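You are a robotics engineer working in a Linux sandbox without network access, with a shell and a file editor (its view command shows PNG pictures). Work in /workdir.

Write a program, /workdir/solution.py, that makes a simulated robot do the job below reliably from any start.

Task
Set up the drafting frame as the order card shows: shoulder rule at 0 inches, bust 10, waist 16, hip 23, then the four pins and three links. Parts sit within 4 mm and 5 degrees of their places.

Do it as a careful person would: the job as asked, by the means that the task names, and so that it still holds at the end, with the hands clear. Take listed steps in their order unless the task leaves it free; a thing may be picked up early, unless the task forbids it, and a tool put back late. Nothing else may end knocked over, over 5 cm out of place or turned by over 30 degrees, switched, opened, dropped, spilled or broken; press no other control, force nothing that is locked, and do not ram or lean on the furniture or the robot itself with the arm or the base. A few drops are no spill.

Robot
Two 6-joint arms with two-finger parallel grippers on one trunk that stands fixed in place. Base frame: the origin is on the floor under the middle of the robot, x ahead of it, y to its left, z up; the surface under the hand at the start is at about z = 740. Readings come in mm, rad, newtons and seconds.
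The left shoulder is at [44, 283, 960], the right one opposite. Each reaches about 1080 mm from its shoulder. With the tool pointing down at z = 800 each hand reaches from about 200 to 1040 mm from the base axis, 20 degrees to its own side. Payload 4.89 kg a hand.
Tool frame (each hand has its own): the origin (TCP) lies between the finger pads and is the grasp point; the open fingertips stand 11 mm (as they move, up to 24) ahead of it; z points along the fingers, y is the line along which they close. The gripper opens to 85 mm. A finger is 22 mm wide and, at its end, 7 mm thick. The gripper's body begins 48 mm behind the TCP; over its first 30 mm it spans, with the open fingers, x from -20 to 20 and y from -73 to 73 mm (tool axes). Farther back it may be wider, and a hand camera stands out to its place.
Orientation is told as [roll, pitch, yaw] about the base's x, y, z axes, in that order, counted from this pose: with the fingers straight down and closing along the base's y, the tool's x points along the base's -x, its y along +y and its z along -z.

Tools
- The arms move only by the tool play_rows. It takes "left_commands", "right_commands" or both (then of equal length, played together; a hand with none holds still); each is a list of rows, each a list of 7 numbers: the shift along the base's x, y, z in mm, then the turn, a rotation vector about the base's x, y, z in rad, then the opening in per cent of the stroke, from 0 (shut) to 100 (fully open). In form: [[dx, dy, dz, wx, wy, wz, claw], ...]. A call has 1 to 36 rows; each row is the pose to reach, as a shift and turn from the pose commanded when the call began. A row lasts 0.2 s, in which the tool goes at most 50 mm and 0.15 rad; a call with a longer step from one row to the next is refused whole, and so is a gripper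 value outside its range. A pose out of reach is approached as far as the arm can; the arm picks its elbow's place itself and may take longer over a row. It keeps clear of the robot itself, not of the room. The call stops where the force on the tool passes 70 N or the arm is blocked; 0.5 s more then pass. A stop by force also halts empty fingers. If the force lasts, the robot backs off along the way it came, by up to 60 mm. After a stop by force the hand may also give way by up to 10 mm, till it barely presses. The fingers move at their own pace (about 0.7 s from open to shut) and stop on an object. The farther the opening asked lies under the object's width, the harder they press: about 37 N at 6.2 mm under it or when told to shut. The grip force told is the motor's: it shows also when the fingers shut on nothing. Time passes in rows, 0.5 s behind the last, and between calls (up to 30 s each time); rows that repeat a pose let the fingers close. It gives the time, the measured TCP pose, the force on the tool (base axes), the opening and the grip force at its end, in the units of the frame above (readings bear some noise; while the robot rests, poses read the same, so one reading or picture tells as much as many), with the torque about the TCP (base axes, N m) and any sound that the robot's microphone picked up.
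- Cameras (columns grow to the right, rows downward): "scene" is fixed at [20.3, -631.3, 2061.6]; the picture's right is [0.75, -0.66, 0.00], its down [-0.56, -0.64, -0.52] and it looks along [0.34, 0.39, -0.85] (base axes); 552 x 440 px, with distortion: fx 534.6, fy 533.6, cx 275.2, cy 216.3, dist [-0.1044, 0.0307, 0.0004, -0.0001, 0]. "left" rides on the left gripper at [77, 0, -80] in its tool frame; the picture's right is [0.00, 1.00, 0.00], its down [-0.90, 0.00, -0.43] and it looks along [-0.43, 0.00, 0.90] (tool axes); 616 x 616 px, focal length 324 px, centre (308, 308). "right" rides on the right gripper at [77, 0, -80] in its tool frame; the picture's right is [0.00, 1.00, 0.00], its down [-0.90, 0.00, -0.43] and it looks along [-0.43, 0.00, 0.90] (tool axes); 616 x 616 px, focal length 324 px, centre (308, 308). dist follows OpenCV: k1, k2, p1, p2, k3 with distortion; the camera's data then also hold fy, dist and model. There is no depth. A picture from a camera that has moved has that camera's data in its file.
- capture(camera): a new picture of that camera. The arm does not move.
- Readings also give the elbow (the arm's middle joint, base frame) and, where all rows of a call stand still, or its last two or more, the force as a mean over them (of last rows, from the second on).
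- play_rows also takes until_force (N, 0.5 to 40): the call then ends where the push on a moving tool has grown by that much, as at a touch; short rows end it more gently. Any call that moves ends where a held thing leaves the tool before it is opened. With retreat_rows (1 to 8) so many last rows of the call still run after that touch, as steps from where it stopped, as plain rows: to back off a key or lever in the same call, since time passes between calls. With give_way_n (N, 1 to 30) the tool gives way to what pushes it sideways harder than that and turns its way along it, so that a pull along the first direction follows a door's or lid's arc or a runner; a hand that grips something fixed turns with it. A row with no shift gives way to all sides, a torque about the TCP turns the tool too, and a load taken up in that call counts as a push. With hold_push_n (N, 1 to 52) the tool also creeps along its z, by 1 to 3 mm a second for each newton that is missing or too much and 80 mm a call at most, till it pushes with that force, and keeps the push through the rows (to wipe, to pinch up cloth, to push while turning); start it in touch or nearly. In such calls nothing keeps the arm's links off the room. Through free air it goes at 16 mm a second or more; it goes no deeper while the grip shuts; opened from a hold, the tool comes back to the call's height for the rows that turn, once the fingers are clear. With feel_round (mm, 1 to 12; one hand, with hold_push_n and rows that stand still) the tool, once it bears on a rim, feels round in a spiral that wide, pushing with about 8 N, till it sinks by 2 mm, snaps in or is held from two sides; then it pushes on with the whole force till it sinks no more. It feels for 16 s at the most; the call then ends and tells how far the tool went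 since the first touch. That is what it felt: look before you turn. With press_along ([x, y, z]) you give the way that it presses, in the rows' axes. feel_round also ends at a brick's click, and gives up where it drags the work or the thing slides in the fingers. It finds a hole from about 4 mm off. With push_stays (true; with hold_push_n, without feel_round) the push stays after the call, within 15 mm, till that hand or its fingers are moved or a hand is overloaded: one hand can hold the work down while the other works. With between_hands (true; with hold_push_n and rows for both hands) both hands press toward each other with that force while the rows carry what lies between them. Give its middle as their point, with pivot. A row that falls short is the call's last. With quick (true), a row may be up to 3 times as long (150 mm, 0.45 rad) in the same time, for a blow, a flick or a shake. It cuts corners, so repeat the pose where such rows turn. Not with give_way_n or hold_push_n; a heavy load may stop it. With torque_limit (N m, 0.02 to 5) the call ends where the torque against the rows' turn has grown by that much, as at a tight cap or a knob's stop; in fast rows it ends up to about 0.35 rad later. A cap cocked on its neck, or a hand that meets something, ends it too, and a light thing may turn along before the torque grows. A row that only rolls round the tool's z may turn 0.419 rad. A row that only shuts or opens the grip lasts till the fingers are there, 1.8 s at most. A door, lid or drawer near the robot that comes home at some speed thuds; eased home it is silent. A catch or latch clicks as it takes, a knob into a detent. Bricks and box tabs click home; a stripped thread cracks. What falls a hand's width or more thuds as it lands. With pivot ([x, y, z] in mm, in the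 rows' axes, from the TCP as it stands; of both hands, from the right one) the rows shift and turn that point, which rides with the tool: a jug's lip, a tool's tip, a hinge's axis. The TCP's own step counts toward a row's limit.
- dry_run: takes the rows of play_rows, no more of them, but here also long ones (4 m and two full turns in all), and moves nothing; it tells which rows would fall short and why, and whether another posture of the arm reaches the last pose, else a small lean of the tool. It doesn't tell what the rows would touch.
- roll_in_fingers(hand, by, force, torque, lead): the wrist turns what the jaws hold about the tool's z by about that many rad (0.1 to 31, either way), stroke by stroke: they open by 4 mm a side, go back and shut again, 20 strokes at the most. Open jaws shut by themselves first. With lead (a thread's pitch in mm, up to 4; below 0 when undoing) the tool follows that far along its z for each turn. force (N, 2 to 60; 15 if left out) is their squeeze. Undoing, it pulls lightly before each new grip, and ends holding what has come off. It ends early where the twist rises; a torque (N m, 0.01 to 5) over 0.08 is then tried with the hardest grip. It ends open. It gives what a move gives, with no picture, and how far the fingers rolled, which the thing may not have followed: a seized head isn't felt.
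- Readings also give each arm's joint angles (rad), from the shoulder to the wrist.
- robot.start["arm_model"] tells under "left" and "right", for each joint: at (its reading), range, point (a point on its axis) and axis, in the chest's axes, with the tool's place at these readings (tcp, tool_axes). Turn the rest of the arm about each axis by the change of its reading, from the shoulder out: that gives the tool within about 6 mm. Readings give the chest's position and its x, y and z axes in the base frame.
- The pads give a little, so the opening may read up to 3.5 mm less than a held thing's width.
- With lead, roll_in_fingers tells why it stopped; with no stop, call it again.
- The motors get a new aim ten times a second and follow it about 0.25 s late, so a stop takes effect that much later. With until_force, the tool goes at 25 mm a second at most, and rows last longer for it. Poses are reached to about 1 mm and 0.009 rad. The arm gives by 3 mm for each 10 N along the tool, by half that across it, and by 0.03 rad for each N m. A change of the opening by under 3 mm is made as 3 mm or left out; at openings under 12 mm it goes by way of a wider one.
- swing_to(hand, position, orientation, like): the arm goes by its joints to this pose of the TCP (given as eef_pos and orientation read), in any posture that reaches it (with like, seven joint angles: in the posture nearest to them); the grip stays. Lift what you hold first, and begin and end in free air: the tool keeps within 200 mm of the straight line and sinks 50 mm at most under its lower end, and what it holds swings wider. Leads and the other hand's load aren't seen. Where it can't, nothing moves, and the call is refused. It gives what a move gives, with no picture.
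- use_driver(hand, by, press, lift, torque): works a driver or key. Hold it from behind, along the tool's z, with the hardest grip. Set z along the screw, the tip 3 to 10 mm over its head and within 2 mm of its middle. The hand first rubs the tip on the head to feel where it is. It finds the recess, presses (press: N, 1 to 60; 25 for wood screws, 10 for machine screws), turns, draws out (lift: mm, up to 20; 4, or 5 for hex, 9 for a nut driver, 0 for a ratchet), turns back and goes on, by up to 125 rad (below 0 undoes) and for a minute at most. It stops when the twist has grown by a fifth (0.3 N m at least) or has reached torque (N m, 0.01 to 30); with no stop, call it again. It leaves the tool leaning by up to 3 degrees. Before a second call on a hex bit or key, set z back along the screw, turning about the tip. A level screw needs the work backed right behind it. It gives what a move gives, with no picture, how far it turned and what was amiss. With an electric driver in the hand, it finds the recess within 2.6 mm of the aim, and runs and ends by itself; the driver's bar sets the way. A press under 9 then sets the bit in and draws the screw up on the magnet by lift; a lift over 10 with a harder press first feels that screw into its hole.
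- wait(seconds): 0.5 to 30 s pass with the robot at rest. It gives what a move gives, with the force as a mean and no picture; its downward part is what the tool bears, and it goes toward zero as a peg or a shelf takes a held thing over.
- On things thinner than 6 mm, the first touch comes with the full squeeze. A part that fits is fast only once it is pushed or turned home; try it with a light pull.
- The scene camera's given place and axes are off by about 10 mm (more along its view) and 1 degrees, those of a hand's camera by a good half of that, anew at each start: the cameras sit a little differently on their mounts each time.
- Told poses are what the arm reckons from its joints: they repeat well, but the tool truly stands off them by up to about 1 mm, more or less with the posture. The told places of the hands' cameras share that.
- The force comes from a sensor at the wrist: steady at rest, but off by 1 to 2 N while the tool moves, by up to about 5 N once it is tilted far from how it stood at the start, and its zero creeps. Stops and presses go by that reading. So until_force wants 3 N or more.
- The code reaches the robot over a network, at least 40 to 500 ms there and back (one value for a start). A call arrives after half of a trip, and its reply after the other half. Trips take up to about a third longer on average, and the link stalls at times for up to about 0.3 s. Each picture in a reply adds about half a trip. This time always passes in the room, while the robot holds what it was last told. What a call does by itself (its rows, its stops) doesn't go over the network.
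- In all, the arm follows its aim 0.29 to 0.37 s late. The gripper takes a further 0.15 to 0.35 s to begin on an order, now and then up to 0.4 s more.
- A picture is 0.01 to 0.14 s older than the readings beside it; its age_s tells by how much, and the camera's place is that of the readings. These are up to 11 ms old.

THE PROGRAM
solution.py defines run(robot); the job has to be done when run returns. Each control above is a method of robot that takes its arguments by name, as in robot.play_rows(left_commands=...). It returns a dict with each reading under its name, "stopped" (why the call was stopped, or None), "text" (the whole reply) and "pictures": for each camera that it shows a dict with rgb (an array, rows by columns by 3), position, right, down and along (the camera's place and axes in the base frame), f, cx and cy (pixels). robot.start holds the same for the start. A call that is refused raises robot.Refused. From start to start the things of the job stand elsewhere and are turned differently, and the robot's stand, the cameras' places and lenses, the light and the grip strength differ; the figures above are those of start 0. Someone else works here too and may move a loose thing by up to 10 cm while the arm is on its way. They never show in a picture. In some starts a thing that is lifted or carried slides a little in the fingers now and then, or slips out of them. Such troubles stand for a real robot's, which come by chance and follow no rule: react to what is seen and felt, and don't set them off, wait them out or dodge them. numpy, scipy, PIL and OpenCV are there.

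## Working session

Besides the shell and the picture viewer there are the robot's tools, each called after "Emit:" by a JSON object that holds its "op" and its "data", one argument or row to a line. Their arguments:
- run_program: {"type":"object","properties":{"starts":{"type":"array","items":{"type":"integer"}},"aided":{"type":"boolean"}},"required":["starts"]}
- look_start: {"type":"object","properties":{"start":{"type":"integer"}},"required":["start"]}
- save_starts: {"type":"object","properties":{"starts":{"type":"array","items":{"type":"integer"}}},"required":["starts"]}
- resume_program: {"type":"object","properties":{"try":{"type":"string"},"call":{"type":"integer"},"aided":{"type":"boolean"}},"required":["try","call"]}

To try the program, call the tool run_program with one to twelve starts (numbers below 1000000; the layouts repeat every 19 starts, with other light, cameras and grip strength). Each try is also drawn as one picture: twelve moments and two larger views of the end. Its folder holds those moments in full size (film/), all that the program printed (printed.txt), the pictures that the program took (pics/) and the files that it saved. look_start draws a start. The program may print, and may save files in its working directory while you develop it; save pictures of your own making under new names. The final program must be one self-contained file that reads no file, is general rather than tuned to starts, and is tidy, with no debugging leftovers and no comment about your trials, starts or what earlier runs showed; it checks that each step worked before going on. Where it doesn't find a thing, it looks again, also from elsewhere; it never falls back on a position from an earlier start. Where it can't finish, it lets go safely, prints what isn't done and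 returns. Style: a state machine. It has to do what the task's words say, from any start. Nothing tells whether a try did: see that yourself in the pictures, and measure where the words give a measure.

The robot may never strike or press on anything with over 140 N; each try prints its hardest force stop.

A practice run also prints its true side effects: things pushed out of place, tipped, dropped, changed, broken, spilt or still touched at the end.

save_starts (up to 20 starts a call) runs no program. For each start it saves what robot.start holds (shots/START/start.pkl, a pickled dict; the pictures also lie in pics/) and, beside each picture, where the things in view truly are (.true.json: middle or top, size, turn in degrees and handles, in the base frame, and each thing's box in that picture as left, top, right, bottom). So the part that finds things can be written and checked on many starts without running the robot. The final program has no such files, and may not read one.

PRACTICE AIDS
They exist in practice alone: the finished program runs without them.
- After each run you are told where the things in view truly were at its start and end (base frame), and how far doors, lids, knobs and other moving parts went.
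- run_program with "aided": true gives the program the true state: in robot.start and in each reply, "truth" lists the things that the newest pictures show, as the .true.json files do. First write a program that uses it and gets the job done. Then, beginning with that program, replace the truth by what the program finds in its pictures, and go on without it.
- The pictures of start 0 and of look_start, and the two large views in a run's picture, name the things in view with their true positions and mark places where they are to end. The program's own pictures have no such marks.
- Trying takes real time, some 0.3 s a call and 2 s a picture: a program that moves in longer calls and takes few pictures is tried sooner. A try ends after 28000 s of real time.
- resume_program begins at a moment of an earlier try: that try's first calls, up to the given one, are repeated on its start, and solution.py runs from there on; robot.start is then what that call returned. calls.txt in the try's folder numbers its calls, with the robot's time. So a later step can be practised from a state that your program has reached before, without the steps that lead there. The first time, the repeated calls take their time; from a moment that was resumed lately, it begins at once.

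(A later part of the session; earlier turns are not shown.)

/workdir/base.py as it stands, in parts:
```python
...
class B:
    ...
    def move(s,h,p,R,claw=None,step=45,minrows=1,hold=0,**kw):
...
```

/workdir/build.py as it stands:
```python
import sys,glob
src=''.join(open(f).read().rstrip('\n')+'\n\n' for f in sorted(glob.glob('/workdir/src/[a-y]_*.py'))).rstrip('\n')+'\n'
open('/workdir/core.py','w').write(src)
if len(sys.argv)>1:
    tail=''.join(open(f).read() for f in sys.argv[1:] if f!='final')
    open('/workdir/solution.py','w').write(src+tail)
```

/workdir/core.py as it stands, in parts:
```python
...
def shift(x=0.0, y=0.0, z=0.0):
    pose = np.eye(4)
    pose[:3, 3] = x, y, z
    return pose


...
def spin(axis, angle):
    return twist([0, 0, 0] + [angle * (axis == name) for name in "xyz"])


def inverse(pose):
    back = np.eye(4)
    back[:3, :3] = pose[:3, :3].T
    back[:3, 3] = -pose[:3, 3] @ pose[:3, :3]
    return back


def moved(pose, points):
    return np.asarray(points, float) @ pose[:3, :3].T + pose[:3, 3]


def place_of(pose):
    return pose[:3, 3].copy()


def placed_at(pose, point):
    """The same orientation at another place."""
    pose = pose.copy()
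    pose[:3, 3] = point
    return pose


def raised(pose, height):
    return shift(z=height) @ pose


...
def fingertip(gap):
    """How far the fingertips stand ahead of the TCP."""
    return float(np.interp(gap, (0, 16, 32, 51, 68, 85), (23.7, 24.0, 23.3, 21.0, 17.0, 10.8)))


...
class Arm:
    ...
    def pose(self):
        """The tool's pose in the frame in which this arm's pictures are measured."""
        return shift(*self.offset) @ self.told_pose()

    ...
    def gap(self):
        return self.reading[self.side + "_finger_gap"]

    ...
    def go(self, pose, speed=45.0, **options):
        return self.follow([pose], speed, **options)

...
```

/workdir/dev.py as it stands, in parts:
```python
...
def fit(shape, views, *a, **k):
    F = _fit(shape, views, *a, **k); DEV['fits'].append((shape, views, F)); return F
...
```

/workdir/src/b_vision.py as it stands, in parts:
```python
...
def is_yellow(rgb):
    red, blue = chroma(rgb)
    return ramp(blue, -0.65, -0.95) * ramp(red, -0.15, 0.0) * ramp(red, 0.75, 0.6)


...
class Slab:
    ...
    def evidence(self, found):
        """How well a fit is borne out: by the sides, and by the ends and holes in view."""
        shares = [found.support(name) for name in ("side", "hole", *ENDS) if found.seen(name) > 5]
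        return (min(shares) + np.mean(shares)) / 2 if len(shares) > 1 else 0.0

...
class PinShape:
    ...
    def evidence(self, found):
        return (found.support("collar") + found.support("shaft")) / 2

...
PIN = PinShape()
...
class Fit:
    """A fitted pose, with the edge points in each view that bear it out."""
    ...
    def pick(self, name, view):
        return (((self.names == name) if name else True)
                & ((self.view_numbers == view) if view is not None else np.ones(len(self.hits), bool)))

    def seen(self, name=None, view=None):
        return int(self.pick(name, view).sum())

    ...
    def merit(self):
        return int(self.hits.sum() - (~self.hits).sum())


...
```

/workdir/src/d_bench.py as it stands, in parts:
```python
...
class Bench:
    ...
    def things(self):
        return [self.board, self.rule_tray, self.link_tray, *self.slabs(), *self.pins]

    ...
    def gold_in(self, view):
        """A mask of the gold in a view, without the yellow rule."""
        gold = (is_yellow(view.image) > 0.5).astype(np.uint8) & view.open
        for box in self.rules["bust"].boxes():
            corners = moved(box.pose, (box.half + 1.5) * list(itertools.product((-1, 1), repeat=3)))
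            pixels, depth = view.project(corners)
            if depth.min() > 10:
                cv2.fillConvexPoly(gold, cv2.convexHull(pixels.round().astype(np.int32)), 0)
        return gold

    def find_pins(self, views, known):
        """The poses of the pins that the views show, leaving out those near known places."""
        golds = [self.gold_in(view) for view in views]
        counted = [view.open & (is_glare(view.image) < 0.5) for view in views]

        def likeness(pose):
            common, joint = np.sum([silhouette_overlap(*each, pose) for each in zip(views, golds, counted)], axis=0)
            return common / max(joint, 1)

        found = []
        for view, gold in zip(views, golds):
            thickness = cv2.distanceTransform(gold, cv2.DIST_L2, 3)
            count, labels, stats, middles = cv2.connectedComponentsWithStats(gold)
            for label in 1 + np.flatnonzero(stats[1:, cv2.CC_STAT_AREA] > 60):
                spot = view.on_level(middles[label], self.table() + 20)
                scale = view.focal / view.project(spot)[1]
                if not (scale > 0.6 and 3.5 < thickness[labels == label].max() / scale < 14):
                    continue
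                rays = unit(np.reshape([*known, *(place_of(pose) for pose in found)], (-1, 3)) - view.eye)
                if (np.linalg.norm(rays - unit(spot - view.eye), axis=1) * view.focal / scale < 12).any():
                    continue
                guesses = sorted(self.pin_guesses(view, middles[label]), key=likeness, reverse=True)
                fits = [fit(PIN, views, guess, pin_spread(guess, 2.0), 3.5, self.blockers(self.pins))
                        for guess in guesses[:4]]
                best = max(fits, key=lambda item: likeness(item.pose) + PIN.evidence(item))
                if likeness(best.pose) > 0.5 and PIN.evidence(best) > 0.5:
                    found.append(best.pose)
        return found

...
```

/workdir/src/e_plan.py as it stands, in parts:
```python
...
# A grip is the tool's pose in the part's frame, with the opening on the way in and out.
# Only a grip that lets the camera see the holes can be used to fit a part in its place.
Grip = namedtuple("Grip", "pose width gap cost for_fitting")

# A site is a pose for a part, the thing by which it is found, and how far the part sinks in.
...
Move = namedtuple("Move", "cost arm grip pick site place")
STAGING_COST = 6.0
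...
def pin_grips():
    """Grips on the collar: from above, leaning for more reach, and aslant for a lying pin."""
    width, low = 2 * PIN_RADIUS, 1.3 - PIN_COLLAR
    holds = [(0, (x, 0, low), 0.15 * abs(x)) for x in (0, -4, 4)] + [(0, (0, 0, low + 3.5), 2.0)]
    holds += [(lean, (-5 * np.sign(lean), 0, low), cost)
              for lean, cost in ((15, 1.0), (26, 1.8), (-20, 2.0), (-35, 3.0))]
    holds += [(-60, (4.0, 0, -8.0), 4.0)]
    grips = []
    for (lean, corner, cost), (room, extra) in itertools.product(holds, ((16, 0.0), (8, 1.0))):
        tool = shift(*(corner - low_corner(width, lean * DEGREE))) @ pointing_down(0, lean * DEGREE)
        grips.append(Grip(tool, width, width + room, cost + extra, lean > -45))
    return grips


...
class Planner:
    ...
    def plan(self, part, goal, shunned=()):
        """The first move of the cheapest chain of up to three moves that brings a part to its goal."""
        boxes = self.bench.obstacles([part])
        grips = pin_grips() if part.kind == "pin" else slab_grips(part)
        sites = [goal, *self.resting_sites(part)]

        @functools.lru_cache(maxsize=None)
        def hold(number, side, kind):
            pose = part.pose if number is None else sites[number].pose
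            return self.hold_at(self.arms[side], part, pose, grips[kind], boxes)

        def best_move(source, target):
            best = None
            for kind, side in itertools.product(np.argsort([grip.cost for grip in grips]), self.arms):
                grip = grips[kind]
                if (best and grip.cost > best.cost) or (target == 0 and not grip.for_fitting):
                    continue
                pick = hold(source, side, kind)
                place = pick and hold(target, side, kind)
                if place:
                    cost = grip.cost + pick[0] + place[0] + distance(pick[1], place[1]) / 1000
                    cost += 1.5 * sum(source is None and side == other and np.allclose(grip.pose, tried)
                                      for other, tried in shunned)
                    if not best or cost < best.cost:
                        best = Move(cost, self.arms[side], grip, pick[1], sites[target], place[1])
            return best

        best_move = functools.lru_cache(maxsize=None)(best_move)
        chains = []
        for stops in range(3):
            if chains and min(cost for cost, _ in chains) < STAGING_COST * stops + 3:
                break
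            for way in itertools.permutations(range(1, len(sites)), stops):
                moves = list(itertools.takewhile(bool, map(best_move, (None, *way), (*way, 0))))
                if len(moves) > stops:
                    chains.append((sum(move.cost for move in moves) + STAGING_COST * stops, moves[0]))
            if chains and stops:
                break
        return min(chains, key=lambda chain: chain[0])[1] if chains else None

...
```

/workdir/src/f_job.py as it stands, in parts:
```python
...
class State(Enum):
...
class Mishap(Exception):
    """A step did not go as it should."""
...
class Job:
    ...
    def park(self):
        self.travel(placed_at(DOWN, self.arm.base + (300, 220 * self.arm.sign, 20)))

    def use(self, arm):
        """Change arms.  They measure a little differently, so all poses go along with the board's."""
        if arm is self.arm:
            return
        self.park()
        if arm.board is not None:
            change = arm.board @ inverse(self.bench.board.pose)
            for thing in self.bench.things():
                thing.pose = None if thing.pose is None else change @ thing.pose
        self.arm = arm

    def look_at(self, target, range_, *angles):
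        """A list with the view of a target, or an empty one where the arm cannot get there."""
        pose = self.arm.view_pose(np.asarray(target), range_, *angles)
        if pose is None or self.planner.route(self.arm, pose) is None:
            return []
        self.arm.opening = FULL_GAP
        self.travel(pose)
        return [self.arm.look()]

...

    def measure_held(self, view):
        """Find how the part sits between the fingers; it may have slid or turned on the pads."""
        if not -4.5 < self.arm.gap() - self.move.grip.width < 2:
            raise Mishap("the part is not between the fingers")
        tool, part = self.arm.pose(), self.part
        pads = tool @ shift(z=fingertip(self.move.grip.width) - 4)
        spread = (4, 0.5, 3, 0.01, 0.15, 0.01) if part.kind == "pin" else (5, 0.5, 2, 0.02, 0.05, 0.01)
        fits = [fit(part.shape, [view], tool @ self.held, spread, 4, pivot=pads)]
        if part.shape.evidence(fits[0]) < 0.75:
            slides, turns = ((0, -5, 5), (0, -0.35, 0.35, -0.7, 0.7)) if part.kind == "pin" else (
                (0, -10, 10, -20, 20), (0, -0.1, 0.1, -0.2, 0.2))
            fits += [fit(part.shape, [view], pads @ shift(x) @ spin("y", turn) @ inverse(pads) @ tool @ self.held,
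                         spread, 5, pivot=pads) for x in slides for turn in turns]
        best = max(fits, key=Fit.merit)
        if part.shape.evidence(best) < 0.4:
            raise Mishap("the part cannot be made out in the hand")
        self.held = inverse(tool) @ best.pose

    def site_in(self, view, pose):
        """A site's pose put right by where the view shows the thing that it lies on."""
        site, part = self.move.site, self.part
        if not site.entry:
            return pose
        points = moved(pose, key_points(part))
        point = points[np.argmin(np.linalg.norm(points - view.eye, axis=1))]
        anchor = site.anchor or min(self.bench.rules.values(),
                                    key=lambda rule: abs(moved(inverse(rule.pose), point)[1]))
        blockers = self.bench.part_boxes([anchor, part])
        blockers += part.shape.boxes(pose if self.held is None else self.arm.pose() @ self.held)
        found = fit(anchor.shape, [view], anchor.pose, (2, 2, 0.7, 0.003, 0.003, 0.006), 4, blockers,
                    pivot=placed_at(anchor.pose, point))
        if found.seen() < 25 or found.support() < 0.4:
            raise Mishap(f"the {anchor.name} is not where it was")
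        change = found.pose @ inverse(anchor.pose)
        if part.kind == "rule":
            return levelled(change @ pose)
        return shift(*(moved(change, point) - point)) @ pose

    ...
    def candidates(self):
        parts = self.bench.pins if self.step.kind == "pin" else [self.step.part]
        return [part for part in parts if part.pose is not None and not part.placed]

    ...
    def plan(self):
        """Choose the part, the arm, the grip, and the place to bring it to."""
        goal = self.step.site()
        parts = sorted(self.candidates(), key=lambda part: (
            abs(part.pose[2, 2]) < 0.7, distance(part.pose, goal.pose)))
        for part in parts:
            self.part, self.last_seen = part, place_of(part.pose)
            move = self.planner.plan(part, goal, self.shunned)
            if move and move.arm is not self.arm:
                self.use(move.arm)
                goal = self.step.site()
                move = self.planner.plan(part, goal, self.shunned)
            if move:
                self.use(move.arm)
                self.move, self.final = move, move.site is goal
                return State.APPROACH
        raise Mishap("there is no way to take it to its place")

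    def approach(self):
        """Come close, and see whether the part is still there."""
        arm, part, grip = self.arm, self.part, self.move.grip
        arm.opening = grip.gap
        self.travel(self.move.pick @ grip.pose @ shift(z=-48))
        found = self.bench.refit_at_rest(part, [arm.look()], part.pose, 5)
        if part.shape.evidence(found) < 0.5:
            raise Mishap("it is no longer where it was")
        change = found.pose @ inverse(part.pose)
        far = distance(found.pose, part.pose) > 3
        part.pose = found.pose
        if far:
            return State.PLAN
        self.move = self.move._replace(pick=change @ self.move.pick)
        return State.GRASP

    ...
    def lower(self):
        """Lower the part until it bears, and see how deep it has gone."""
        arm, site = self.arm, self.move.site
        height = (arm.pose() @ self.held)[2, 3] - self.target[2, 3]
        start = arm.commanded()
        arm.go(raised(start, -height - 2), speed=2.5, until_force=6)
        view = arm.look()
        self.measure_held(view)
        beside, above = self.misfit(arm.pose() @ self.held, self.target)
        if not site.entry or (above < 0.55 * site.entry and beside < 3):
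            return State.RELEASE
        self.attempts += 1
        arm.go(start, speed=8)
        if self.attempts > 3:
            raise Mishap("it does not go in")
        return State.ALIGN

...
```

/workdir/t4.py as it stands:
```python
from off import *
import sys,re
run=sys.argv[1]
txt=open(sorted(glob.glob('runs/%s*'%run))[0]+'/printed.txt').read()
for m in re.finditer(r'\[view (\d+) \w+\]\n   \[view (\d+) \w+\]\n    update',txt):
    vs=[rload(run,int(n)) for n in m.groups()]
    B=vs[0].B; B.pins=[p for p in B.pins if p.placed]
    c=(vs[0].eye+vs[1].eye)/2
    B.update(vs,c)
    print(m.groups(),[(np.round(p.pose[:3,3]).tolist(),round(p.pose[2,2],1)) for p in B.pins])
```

View /workdir/tmp/m.png

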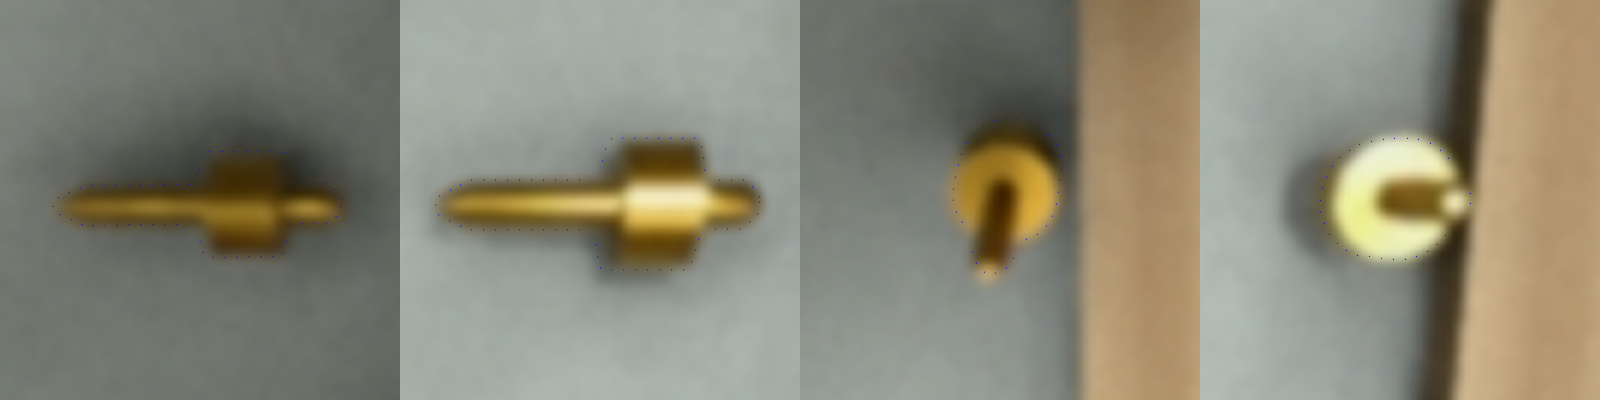

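```bash
cd /workdir && python3 - <<'E'
p='/workdir/src/d_bench.py'; s=open(p).read()
s=s.replace("gold = (is_yellow(view.image) > 0.5).astype(np.uint8) & view.open","gold = cv2.dilate((is_yellow(view.image) > 0.4).astype(np.uint8), np.ones((3, 3), np.uint8)) & view.open")
s=s.replace("if likeness(best.pose) > 0.5 and PIN.evidence(best) > 0.5:","if likeness(best.pose) > 0.5 and PIN.evidence(best) > 0.45:")
s=s.replace("3.5 < thickness[labels == label].max() / scale < 14","4 < thickness[labels == label].max() / scale < 15")
open(p,'w').write(s)

p='/workdir/src/e_plan.py'; s=open(p).read()
s=s.replace('''# Only a grip that lets the camera see the holes can be used to fit a part in its place.
Grip = namedtuple("Grip", "pose width gap cost for_fitting")''','''# Only a grip that lets the camera see the holes can be used to fit a part in its place.
# Where the fingers stand out under the part, it has to be let go so much short of its seat.
Grip = namedtuple("Grip", "pose width gap cost for_fitting short", defaults=[0.0])''')
s=s.replace("grips.append(Grip(tool, width, width + room, cost + extra, lean > -45))","grips.append(Grip(tool, width, width + room, cost + extra, lean > -45, max(0.0, low - corner[2])))")
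s=s.replace("""            pose = part.pose if number is None else sites[number].pose
""","""            pose = part.pose if number is None else raised(sites[number].pose, grips[kind].short)
""")
s=s.replace("""best = Move(cost, self.arms[side], grip, pick[1], sites[target], place[1])""","""best = Move(cost, self.arms[side], grip, pick[1], sites[target], raised(place[1], -grip.short))""")
s=s.replace("((15, 1.0), (26, 1.8), (-20, 2.0), (-35, 3.0))","((15, 1.0), (26, 1.8), (-15, 2.0), (-26, 4.0))")
s=s.replace('''        """The first move of the cheapest chain of up to three moves that brings a part to its goal."""''','''        """The first move of the cheapest chain of up to three that brings a part to its goal, or None.

        The move bears the cost of the whole chain.  Shunned grips have been tried without success.
        """''')
s=s.replace("""                    chains.append((sum(move.cost for move in moves) + STAGING_COST * stops, moves[0]))
""","""                    chains.append(moves[0]._replace(cost=sum(move.cost for move in moves) + STAGING_COST * stops))
""")
s=s.replace("min(cost for cost, _ in chains)","min(move.cost for move in chains)")
s=s.replace("return min(chains, key=lambda chain: chain[0])[1] if chains else None","return min(chains, key=lambda move: move.cost, default=None)")
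open(p,'w').write(s)

p='/workdir/src/f_job.py'; s=open(p).read()
a=s.index("    def measure_held"); b=s.index("    def site_in")
s=s[:a]+'''    def measure_held(self, view):
        """Find how the part sits between the fingers; it may have slid or turned on the pads.

        One picture tells little of a pin's depth, so that is kept unless the pin has clearly moved.
        """
        if not -4.5 < self.arm.gap() - self.move.grip.width < 2:
            raise Mishap("the part is not between the fingers")
        tool, part = self.arm.pose(), self.part
        guess = tool @ self.held
        if part.kind == "pin":
            sight = moved(inverse(tool), view.eye) - place_of(self.held)
            pivot = placed_at(tool @ spin("y", np.arctan2(sight[0], sight[2])), place_of(guess))
            kept, loose = (2, 0.5, 0.03, 0.005, 0.004, 0.005), (4, 0.5, 0.4, 0.005, 0.15, 0.005)
            slides, turns = (0, -4, 4), (0, -0.3, 0.3, -0.6, 0.6)
        else:
            pivot = tool @ shift(z=fingertip(self.move.grip.width) - 4)
            kept, loose = (3, 0.5, 0.3, 0.01, 0.02, 0.01), (5, 0.5, 2, 0.02, 0.05, 0.01)
            slides, turns = (0, -10, 10, -20, 20), (0, -0.1, 0.1, -0.2, 0.2)
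        blockers = self.bench.blockers([part])
        best = fit(part.shape, [view], guess, kept, 3, blockers, pivot)
        if part.shape.evidence(best) < 0.7:
            other = max((fit(part.shape, [view], pivot @ shift(x) @ spin("y", turn) @ inverse(pivot) @ guess,
                             loose, 4, blockers, pivot) for x in slides for turn in turns), key=Fit.merit)
            if other.merit() > best.merit() + 0.3 * best.seen():
                best = other
        if part.shape.evidence(best) < 0.35:
            raise Mishap("the part cannot be made out in the hand")
        self.held = inverse(tool) @ best.pose

'''+s[b:]
a=s.index("        goal = self.step.site()\n        parts"); b=s.index("    def approach")
s=s[:a]+'''        goal = self.step.site()
        parts = sorted(self.candidates(), key=lambda part: -abs(part.pose[2, 2]))
        plans = []
        for part in parts:
            self.part, self.last_seen = part, place_of(part.pose)
            if not plans or abs(part.pose[2, 2]) > 0.7:
                plans += [(move, part) for move in [self.planner.plan(part, goal, self.shunned)] if move]
        if not plans:
            raise Mishap("there is no way to take it to its place")
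        self.move, self.part = min(plans, key=lambda plan: plan[0].cost + 0.5 * (plan[0].arm is not self.arm))
        self.final, self.last_seen = self.move.site is goal, place_of(self.part.pose)
        change = self.use(self.move.arm)
        self.move = self.move._replace(pick=change @ self.move.pick, place=change @ self.move.place)
        return State.APPROACH

'''+s[b:]
a=s.index("    def use("); b=s.index("    def look_at")
s=s[:a]+'''    def use(self, arm):
        """Change arms.  They measure a little differently, so all poses go along with the board's."""
        change = np.eye(4)
        if arm is not self.arm:
            self.park()
            self.arm = arm
            if arm.board is not None:
                change = arm.board @ inverse(self.bench.board.pose)
                for thing in self.bench.things():
                    thing.pose = None if thing.pose is None else change @ thing.pose
        return change

'''+s[b:]
s=s.replace("arm.go(raised(start, -height - 2), speed=2.5, until_force=6)","arm.go(raised(start, -height - 2), speed=2.5, until_force=6)")
s=s.replace("(above < 0.55 * site.entry and beside < 3)","(above < 0.55 * site.entry + 0.3 * self.move.grip.short and beside < 3)")
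open(p,'w').write(s)
E
python3 build.py dev.py; python3 t4.py 005 | awk '{print $1,$2,gsub(/np.float64/,"")}' | tr '\n' ';'
```

```text
('18', '19') 0;('42', '43') 4;('47', '48') 1;('49', '50') 3;('52', '53') 3;('55', '56') 3;('57', '58') 3;('59', '60') 3;('62', '63') 3;('65', '66') 3;('67', '68') 3;('69', '70') 3;('72', '73') 3;('75', '76') 3;('77', '78') 3;('79', '80') 3;('82', '83') 3;
```

Emit:
{"op": "run_program", "data": {
  "starts": [0],
  "aided": true
}}

```text
start 0: the program ran to its end; ended at 536 s after 334 calls; force stops 0; side effects: none; picture: runs/006_start0/film.png
truly, at the start (base frame, mm): drafting board middle [609.0, 44.0, 754.0], turned -91.0 degrees; white shoulder rule middle [613.0, 498.0, 757.0], turned -83.0 degrees; width pin middle [435.0, -492.0, 761.0], turned -38.0 degrees; yellow bust rule middle [599.0, 621.0, 757.0], turned -83.0 degrees; width pin middle [520.0, -547.0, 748.0], turned -179.0 degrees; green waist rule middle [620.0, 437.0, 757.0], turned -83.0 degrees; width pin middle [574.0, -510.0, 761.0], turned 103.0 degrees; blue hip rule middle [606.0, 560.0, 757.0], turned -83.0 degrees; width pin middle [660.0, -471.0, 768.0], turned 90.0 degrees; long link middle [600.0, -325.0, 760.0], turned 0.0 degrees; short link middle [600.0, -375.0, 760.0], turned 0.0 degrees; medium link middle [600.0, -425.0, 760.0], turned 0.0 degrees; order card middle [912.0, 65.0, 873.0], turned -90.0 degrees; link board middle [600.0, -403.0, 748.0], turned -90.0 degrees; rule board middle [609.0, 529.0, 746.0], turned -83.0 degrees
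truly, at the end (base frame, mm): drafting board middle [609.0, 44.0, 754.0], turned -91.0 degrees; white shoulder rule middle [622.0, 335.0, 759.0], turned -92.0 degrees; yellow bust rule middle [617.0, 81.0, 759.0], turned -91.0 degrees; width pin middle [762.0, -255.0, 776.0], turned -139.0 degrees; green waist rule middle [614.0, -71.0, 759.0], turned -91.0 degrees; width pin middle [743.0, 79.0, 776.0], turned -139.0 degrees; blue hip rule middle [611.0, -251.0, 759.0], turned -92.0 degrees; width pin middle [698.0, 332.0, 776.0], turned 149.0 degrees; long link middle [720.0, 205.0, 778.0], turned -80.0 degrees; short link middle [715.0, 3.0, 787.0], turned 70.0 degrees; medium link middle [725.0, -162.0, 778.0], turned -68.0 degrees; rule board middle [609.0, 529.0, 746.0], turned -83.0 degrees; link board middle [600.0, -403.0, 748.0], turned -90.0 degrees
ide:118/0.99 TRUE [600.0, -375.0, 760.0] turn 0.0 tilt 0
GRASP short link t=511
    play n=1  -> None t=512 tcp [ 599.9 -374.3  820.4] err [-0.5  0.9 -0. ] [-0.  0. -1.] F [-0.1  0.   0.6] gap 35.9
    play n=11 {'until_force': 6} -> None t=516 tcp [ 599.6 -374.6  781.8] err [-0.8  0.6 -0.6] [-0.  0. -1.] F [-0.3  0.3  0.6] gap 35.9
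    play n=2  -> None t=517 tcp [ 599.6 -374.6  781.9] err [-0.8  0.6 -0.5] [-0.  0. -1.] F [-0.6  0.3  1.2] gap 19.9
    play n=5  -> None t=519 tcp [ 600.  -375.1  807.7] err [-0.4  0.1 -0.7] [-0.  0. -1.] F [-0.1  0.1 -0.6] gap 19.9
   [view 118 right]
    held  [ 0.9 -0.   0.2] r[ 0.  -0.5  0.1] | world [ 600.8 -375.   787.3] r[ 0.  -0.5  0.1] | hole:27/0.89 near end:9/1.00 side:81/1.00 1 TRUE [600.0, -375.0, 786.0] turn 0.0 tilt 0
CARRY short link t=519
ALIGN short link t=523
   [view 119 right]
    held  [1.  0.  0.4] r[ 0.1 -0.2  0. ] | world [714.5   4.2 813.1] r[-0.2  0.2 70.4] | hole:28/1.00 near end:9/0.44 side:81/0.78 26 TRUE [714.0, 4.0, 812.0] turn 70.0 tilt 1
    site [-0.2 -0.6  0.5] r[0. 0. 0.] far end:14/1.00 hole:70/1.00 side:122/0.89
    misfit [1.8  3.17] [0.1 1.7 3. ] r[-0.2  0.2 -0.1]
    play n=1  -> None t=525 tcp [715.7   2.6 829.4] err [-0.1 -0.1 -1.1] [-3. -1. -2.] F [-0.2  0.1  0.7] gap 19.9
   [view 120 right]
    held  [1.  0.1 0.5] r[ 0.1 -0.2  0.1] | world [716.    3.5 809.1] r[-0.1  0.2 70.4] | hole:28/1.00 near end:9/0.33 side:82/0.74 26 TRUE [716.0, 3.0, 808.0] turn 70.0 tilt 1
    site [-0.4 -0.8  0.5] r[0. 0. 0.] far end:14/1.00 hole:70/1.00 side:119/0.91
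    misfit [ 0.42 -0.95] [ 0.1  0.3 -1.2] r[-0.1  0.2 -0.1]
LOWER short link t=525
    play n=10 {'until_force': 6} -> None t=528 tcp [715.7   3.3 809.6] err [-0.1  0.5 -0.1] [-0. -2. -2.] F [0.3 0.2 1.3] gap 19.9
   [view 121 right]
    held  [1.  0.  0.6] r[ 0.1 -0.2  0.1] | world [715.9   4.1 789.4] r[-0.1  0.  70.4] | hole:21/1.00 near end:9/0.22 side:81/0.54 26 TRUE [716.0, 4.0, 788.0] turn 70.0 tilt 0
    misfit [ 0.72 -0.86] [ 0.7  0.6 -0.9] r[-0.1  0.  -0.1]
RELEASE short link t=528
VERIFY short link t=532
   [view 122 right]
    site [-0.4 -0.7  0.5] r[0. 0. 0.] far end:14/1.00 hole:70/1.00 side:137/0.92
    refit short link [715.4   3.3 789.1] r[ 0.2 -0.1 70.4] far end:9/0.67 hole:21/1.00 near end:9/0.33 side:118/0.57 TRUE [715.0, 3.0, 787.0] turn 70.0 tilt 0
    misfit [ 0.88 -0.92] [-0.3  0.7 -1.1] r[ 0.2 -0.1 -0.1]
CHOOSE  t=532
INSPECT  t=532
FINISH  t=532
The drafting frame is set up.
real 509.2911705970764 cpu 28.692674843
```

View /workdir/runs/006_start0/film.png

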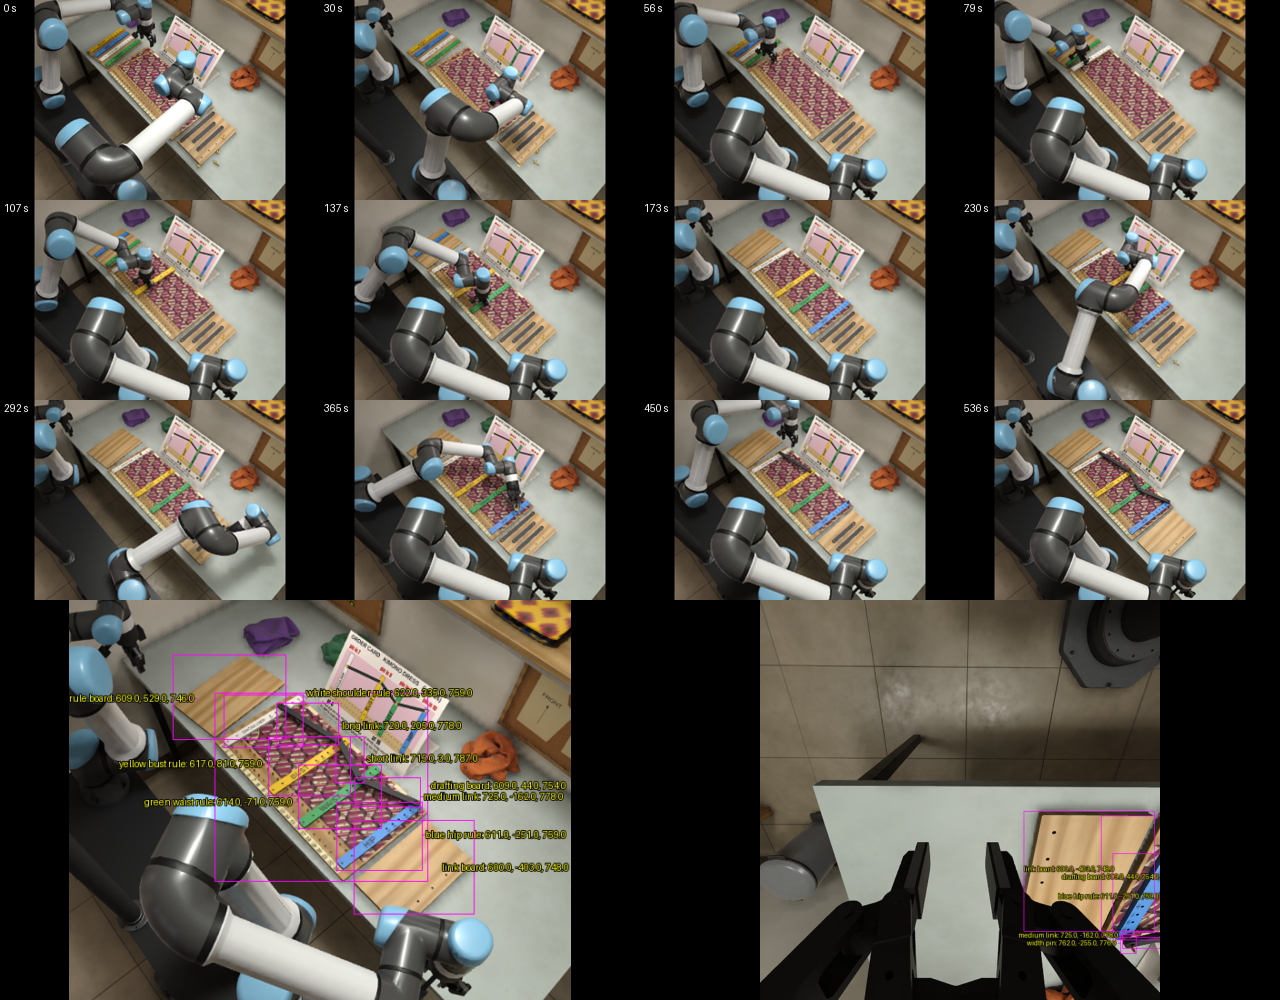

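```bash
cd /workdir && cat > log.sh <<'E'
#!/bin/bash
# log.sh run from to  (compact)
f=$(ls -d runs/$1*)/printed.txt
sed -n "/$2/,/${3:-ZZZZ}/p" $f | grep -v "play n=[0-9]*  -> None" | sed 's/stopped in row \([0-9]*\) ([a-z]* hand): the force on the tool changed[^=]*t=/TOUCH\1 t=/; s/  */ /g; s/\[ /[/g; s/TRUE/T/' | cut -c1-${W:-190}
E
chmod +x log.sh; ./log.sh 006 "^PLAN shoulder pin" "^PLAN long" | grep -v "^ \[view\|^CARRY\|^RELEASE\|^CHOOSE" | head -120
```

```text
PLAN shoulder pin t=179
 plan 0.5s pin cost 3.5 right grip [-5.6 0. 22.2] r[180. 26. 180.] gap 32 pick [574.5 -510. 755.5] r[0.1 0.6 90. ] place [696.2 333.5 770.7] r[0. 0. 43.7] entry 9.0
 plan 0.5s pin cost 4.8 right grip [-5.6 0. 22.2] r[180. 26. 180.] gap 32 pick [436.1 -492.4 755.6] r[0.7 0. -180. ] place [696.2 333.5 770.7] r[0. 0. 43.7] entry 9.0
 plan 0.1s pin cost 3.0 right grip [-5.6 0. 22.2] r[180. 26. 180.] gap 32 pick [660.9 -471. 762.8] r[0.2 -1. -14.9] place [696.2 333.5 770.7] r[0. 0. 43.7] entry 9.0
APPROACH shoulder pin t=179
 refit pin [661.6 -471.4 762.4] r[-0.3 -1.1 0.1] collar:40/0.75 shaft:32/1.00 T [660.0, -471.0, 768.0] turn 90.0 tilt 0
GRASP shoulder pin t=185
 play n=11 {'until_force': 6} -> None t=190 tcp [655.3 -469.3 784.6] err [-0.5 0.6 0.2] [1. -3. 8.] F [-0.9 0. 0.4] gap 31.6
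 held [0.5 -0. -0.1] r[-0.1 0.2 -0.5] | world [661.2 -471. 788.1] r[-0. -1.1 -14.9] | collar:14/0.57 shaft:70/1.00 1 T [660.0, -471.0, 794.0] turn 90.0 tilt 0
ALIGN shoulder pin t=200
 held [0.5 0. -0.1] r[-0.1 0.2 -0.5] | world [695.2 334.1 789.5] r[-0. 0.2 43.9] | collar:14/0.57 shaft:70/1.00 1 T [695.0, 333.0, 795.0] turn 149.0 tilt 1
 site [0.7 -0.4 0.5] r[0. 0. 0.] far end:14/1.00 hole:84/1.00 side:47/0.94
 misfit [1.84 3.32] [-1. 1.5 3.3] r[-0. 0.2 0.2]
 held [0.5 0. -0.1] r[-0.1 0.2 -0.5] | world [696.5 334. 786.6] r[0. 0.1 43.9] | collar:14/0.57 shaft:70/1.00 1 T [696.0, 333.0, 792.0] turn 149.0 tilt 1
 site [0.4 -0.4 0.6] r[0. 0. 0.] far end:14/1.00 hole:83/1.00 side:47/0.91
 misfit [0.59 0.27] [0.1 0.6 0.3] r[0. 0.1 0.2]
LOWER shoulder pin t=203
 play n=8 {'until_force': 6} -> None t=206 tcp [692.4 329.8 793.2] err [-0.1 0.5 2. ] [0. -0. 4.] F [-1. 0.2 4.1] gap 16.0
 held [0.5 0.1 -0.1] r[-0.1 0.3 -0.5] | world [696.8 334.2 771. ] r[0.1 0. 43.9] | collar:14/0.57 shaft:56/1.00 1 T [696.0, 333.0, 777.0] turn 149.0 tilt 1
 misfit [0.73 -0.3 ] [0.4 0.6 -0.3] r[0.1 0. 0.2]
VERIFY shoulder pin t=209
 site [-0. -1.1 0.6] r[0. 0. 0.] far end:14/1.00 hole:70/1.00 side:64/0.97
 refit pin [697.7 332.5 769.9] r[-0.2 2.5 43.7] collar:44/0.80 shaft:33/1.00 T [698.0, 332.0, 776.0] turn 149.0 tilt 0
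 misfit [0.76 -1.36] [0.4 -0.7 -1.4] r[-0.2 2.5 -0. ]
PLAN bust pin t=209
 plan 0.4s pin cost 2.3 right grip [4. 0. 19.8] r[180. 0. 180.] gap 32 pick [574.5 -510. 755.5] r[-0.1 -0.6 -90. ] place [742.4 79.4 770.7] r[0. 0. 28.9] entry 9.0
 plan 0.5s pin cost 3.4 right grip [-0.6 0. 21.8] r[180. 15. 180.] gap 32 pick [436.1 -492.4 755.6] r[0.7 0. -180. ] place [742.4 79.4 770.7] r[0. 0. 28.9] entry 9.0
APPROACH bust pin t=209
 refit pin [574.5 -510.2 755.5] r[0.2 0. -0. ] collar:46/0.78 shaft:17/1.00 T [574.0, -510.0, 761.0] turn 103.0 tilt 0
GRASP bust pin t=215
 play n=11 {'until_force': 6} -> None t=220 tcp [573.9 -513.7 775. ] err [-0.6 0.6 -0.3] [-4. 1. 5.] F [0. 0.5 0.5] gap 32.4
 held [0.6 0.4 0.3] r[-0.2 0.2 -0.3] | world [574.3 -510.5 781.9] r[-0.3 0.2 -90. ] | collar:14/0.71 shaft:37/1.00 1 T [574.0, -510.0, 788.0] turn 102.0 tilt 1
ALIGN bust pin t=230
 held [0.6 0.3 0.4] r[-0.3 0.2 -0.3] | world [742.1 78.6 790.3] r[-0.1 -0.2 29. ] | collar:14/0.79 shaft:37/0.86 1 T [742.0, 78.0, 796.0] turn -139.0 tilt 1
 site [0.5 -0.3 0.4] r[0. 0. 0.] hole:69/1.00 side:49/0.88
 misfit [1.15 4.14] [-1.2 -0.3 4.1] r[-0.1 -0.2 0.1]
 held [0.7 0.3 0.4] r[-0.4 0.3 -0.3] | world [742.9 79.4 786. ] r[-0.3 -0.1 29. ] | collar:14/0.64 shaft:37/1.00 1 T [742.0, 79.0, 792.0] turn -139.0 tilt 1
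 site [0.5 -0.4 0.5] r[0. 0. 0.] hole:65/1.00 side:48/0.92
 misfit [0.14 -0.22] [-0.1 0.2 -0.2] r[-0.3 -0.1 0.1]
LOWER bust pin t=231
 play n=8 {'until_force': 6} -> None t=234 tcp [746. 80.9 790.5] err [-0.2 0.2 1.6] [1. -3. 2.] F [-0.1 -0.6 4.1] gap 16.0
 held [0.5 0.3 0.3] r[-0.5 0.3 -0.3] | world [742.9 79.6 770.9] r[-0.3 -0.1 29. ] | collar:14/0.71 shaft:37/1.00 1 T [743.0, 79.0, 777.0] turn -139.0 tilt 1
 misfit [0.29 -0.31] [0.1 0.3 -0.3] r[-0.3 -0.1 0.1]
VERIFY bust pin t=237
 site [0.3 -0.5 0.3] r[0. 0. 0.] far end:8/1.00 hole:70/1.00 side:66/0.88
 refit pin [743.2 78.9 769.8] r[-0.1 -0.1 28.9] collar:46/0.87 shaft:16/0.88 T [743.0, 79.0, 776.0] turn -139.0 tilt 0
 misfit [0.34 -1.25] [0.2 -0.2 -1.3] r[-0.1 -0.1 0. ]
PLAN waist pin t=237
 plan 0.5s pin cost 3.2 right grip [-0.6 0. 21.8] r[180. 15. 180.] gap 32 pick [436.1 -492.4 755.6] r[0.7 0. -180. ] place [688.8 -71.6 770.7] r[0. 0. 14.] entry 9.0
APPROACH waist pin t=237
 refit pin [436.2 -492.5 755.4] r[-0.4 -1.6 0. ] collar:35/0.83 shaft:28/1.00 T [435.0, -492.0, 761.0] turn -38.0 tilt 0
GRASP waist pin t=246
 play n=11 {'until_force': 6} -> None t=250 tcp [436. -492.7 777.2] err [-0.3 -0.4 -0.1] [-4. -2. 6.] F [0.1 0. 1. ] gap 31.6
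 held [0.2 -0.3 0.7] r[-0.1 -0.2 -0.4] | world [435.8 -492.6 781.5] r[0.2 1.2 180. ] | collar:12/0.58 shaft:59/0.92 1 T [435.0, -492.0, 787.0] turn -38.0 tilt 1
ALIGN waist pin t=263
 held [0.3 -0.2 0.8] r[0. -0.3 -0.3] | world [689.4 -71.6 789.4] r[0. -0.3 14.1] | collar:12/0.58 shaft:59/0.86 1 T [689.0, -71.0, 795.0] turn 156.0 tilt 2
 site [0.4 -0.8 0.1] r[0. 0. 0.] hole:42/1.00 side:47/0.87
 misfit [0.66 3.51] [0.2 0.6 3.5] r[0. -0.3 0.1]
 held [0.3 -0.2 0.8] r[0.1 -0.3 -0.3] | world [689.4 -72.8 785.2] r[0.1 -0.2 14.1] | collar:12/0.67 shaft:59/0.88 1 T [689.0, -73.0, 790.0] turn 156.0 tilt 2
 site [0.2 -0.7 0.1] r[0. 0. 0.] hole:41/1.00 side:43/0.91
 misfit [0.64 -0.6 ] [0.1 -0.7 -0.6] r[0.1 -0.2 0.1]
LOWER waist pin t=264
 play n=8 {'until_force': 6} -> None t=266 tcp [687.9 -72.8 792.7] err [-0.6 -0.4 2. ] [2. -4. 2.] F [-1.1 0.3 5.2] gap 16.0
 held [-0. -0.2 0.3] r[0.1 -0.3 -0.3] | world [688.7 -72.7 771. ] r[0.1 -0.3 14.1] | collar:11/0.09 shaft:64/0.98 16 T [689.0, -72.0, 777.0] turn 156.0 tilt 2
 misfit [0.61 0.2 ] [-0.5 -0.4 0.2] r[0.1 -0.3 0.1]
VERIFY waist pin t=271
 site [0.3 -0.6 0.3] r[0. 0. 0.] far end:7/0.57 hole:69/0.97 side:69/0.94
 refit pin [689.6 -72.2 770.6] r[0.1 0.2 14. ] collar:43/0.88 shaft:26/1.00 T [689.0, -72.0, 776.0] turn 156.0 tilt 0
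 misfit [0.32 -0.41] [0.3 -0.2 -0.4] r[0.1 0.2 0. ]
PLAN hip pin t=271
 plan 0.5s pin cost 11.0 right grip [19.3 0. 13.5] r[180. -60. 180.] gap 32 pick [520.3 -540. 749. ] r[0. -88.6 90.9] place [600.8 -471.3 762.8] r[0. 0. -14.9] entry 9.0
APPROACH hip pin t=271
 refit pin [520.2 -539.5 748.5] r[0.1 86.8 -89.4] collar:45/0.80 shaft:15/0.60 T [520.0, -547.0, 748.0] turn -179.0 tilt 90
GRASP hip pin t=275
 play n=11 {'until_force': 6} -> None t=280 tcp [519.9 -552.1 768.5] err [-0.4 -0.2 -0.1] [0. -1. 7.] F [-0.2 0.5 0.3] gap 32.4
 held [0.3 -0.1 -0.3] r[-0.4 0. -0.1] | world [519.6 -539.4 774.8] r[-0.2 -86.8 90.7] | collar:21/0.90 shaft:14/0.86 1 T [519.0, -547.0, 774.0] turn -179.0 tilt 90
ALIGN hip pin t=289
 held [0.5 -0.1 -0.4] r[-0.4 0. -0.1] | world [600.6 -471.9 782.1] r[0.3 -0.1 -14.7] | collar:21/1.00 shaft:13/0.69 1 T [600.0, -471.0, 789.0] turn 65.0 tilt 3
 site [0.4 -0.1 -0.2] r[0. 0. 0.] hole:32/1.00 near end:15/1.00 side:44/1.00
 misfit [0.59 4.4 ] [-0.4 -0.5 4.4] r[0.3 -0.1 0.2]
LOWER hip pin t=289
 play n=10 {'until_force': 6} -> TOUCH10 t=292 tcp [618.7 -476.8 778.2] err [-0.2 -0.6 3.7] [5. -1. 5.] F [0.5 1. 1.9] gap 15.6
 held [0.5 -0.1 -0.4] r[-0.4 0.1 -0.1] | world [600.6 -471.8 764.5] r[0.3 0.1 -14.7] | collar:21/0.95 shaft:13/0.69 1 T [599.0, -471.0, 772.0] turn 65.0 tilt 3
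 misfit [0.56 1.79] [-0.4 -0.4 1.8] r[0.3 0.1 0.3]
VERIFY hip pin t=296
 site [0.3 0. -0.3] r[0. 0. 0.] hole:28/1.00 near end:17/0.88 side:43/1.00
 refit pin [600.4 -471.5 763.3] r[0.3 9.8 -14.9] collar:49/0.92 T [600.0, -471.0, 768.0] turn 66.0 tilt 0
 misfit [3.1 0.93] [-0.6 -0.3 0.7] r[0.3 9.8 0. ]
hip pin: it is not seated
RECOVER hip pin t=296
FIND hip pin t=297
 update 0.3s
 board [608.7 43.9 755.2] r[0. 0. -1.] T [609.0, 44.0, 754.0] turn -91.0 tilt 0
 rule tray [607.3 528.9 747.3] r[0. 0. 6.9] T [609.0, 529.0, 746.0] turn -83.0 tilt 0
 link tray [600.7 -403.3 749.3] r[0. 0. 0.1] T [600.0, -403.0, 748.0] turn -90.0 tilt 0
 long link [600.6 -325.1 761.4] r[-0.1 -0. 0.1] T [600.0, -325.0, 760.0] turn 0.0 tilt 0
 medium link [600.8 -425.4 761.4] r[0. -0. 0.] T [600.0, -425.0, 760.0] turn 0.0 tilt 0
 short link [600.5 -375.5 761.7] r[-0. 0. 0.1] T [600.0, -375.0, 760.0] turn 0.0 tilt 0
 pin [600.8 -471.8 762.7] r[0.1 -0.4 0.1] [-0.01 -0. 1. ] T [600.0, -471.0, 768.0] turn 66.0 tilt 0
PLAN hip pin t=302
 plan 0.0s pin cost 0.3 right grip [0. 0. 19.8] r[180. 0. 180.] gap 32 pick [600.8 -471.8 762.7] r[0.2 -0.3 -14.9] place [761.7 -250.7 770.7] r[0. 0. -1.] entry 9.0
APPROACH hip pin t=302
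 refit pin [600.8 -471.8 762.5] r[-0.1 -0.2 0.1] collar:46/0.96 shaft:17/1.00 T [600.0, -471.0, 768.0] turn 66.0 tilt 0
GRASP hip pin t=305
 play n=11 {'until_force': 6} -> None t=309 tcp [600.5 -472.5 781.7] err [-0.2 -0.8 -0.6] [2. 3. 3.] F [0.1 0. 0.4] gap 31.6
 held [0.2 -0.3 0.6] r[0.2 -0.1 -0.2] | world [600.9 -472.8 789. ] r[0.2 -0.3 -14.9] | collar:13/0.69 shaft:38/1.00 1 T [600.0, -472.0, 795.0] turn 66.0 tilt 1
ALIGN hip pin t=316
 held [0.2 -0.2 0.6] r[0.3 -0.2 -0.2] | world [761.8 -251. 789.4] r[0.3 0.1 -0.8] | collar:14/0.57 shaft:38/1.00 1 T [761.0, -251.0, 795.0] turn 80.0 tilt 1
 site [0.3 0.1 0.4] r[0. 0. 0.] hole:84/1.00 side:84/0.92
 misfit [0.42 3.24] [-0.3 -0.4 3.2] r[0.3 0.1 0.1]
LOWER hip pin t=316
 play n=10 {'until_force': 6} -> None t=319 tcp [761.8 -250.8 790.3] err [0.3 -0.7 1.6] [1. 2. 2.] F [-0.8 -0.1 3.6] gap 15.6
 held [-2. -0.2 -2.9] r[0.3 17.2 -0.1] | world [759.7 -251.2 767.7] r[0.2 17.5 -0.9] | collar:13/0.31 shaft:51/1.00 16 T [761.0, -251.0, 777.0] turn 80.0 tilt 1
 misfit [6.72 -2.79] [-2.3 -0.6 -3.5] r[0.2 17.5 0.1]
ALIGN hip pin t=321
 held [-2. -0.2 -2.9] r[0.4 17.2 -0.1] | world [759.6 -251.1 786.2] r[0.4 17.5 -0.8] | collar:14/0.71 shaft:39/1.00 16 T [761.0, -251.0, 795.0] turn 80.0 tilt 1
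 site [0.1 0.1 0.6] r[0. 0. 0.] hole:71/1.00 side:85/0.92
 misfit [6.52 0.55] [-2.2 -0.5 -0.1] r[0.4 17.5 0.2]
 held [-1.9 -0.2 -2.8] r[0.5 17.2 -0.1] | world [762.2 -251.1 786.9] r[-0.1 0.1 -1. ] | collar:14/0.71 shaft:38/0.95 16 T [761.0, -251.0, 796.0] turn 80.0 tilt 17
 site [-0.2 0.1 0.5] r[0. 0. 0.] far end:4/1.00 hole:70/1.00 side:82/0.90
```

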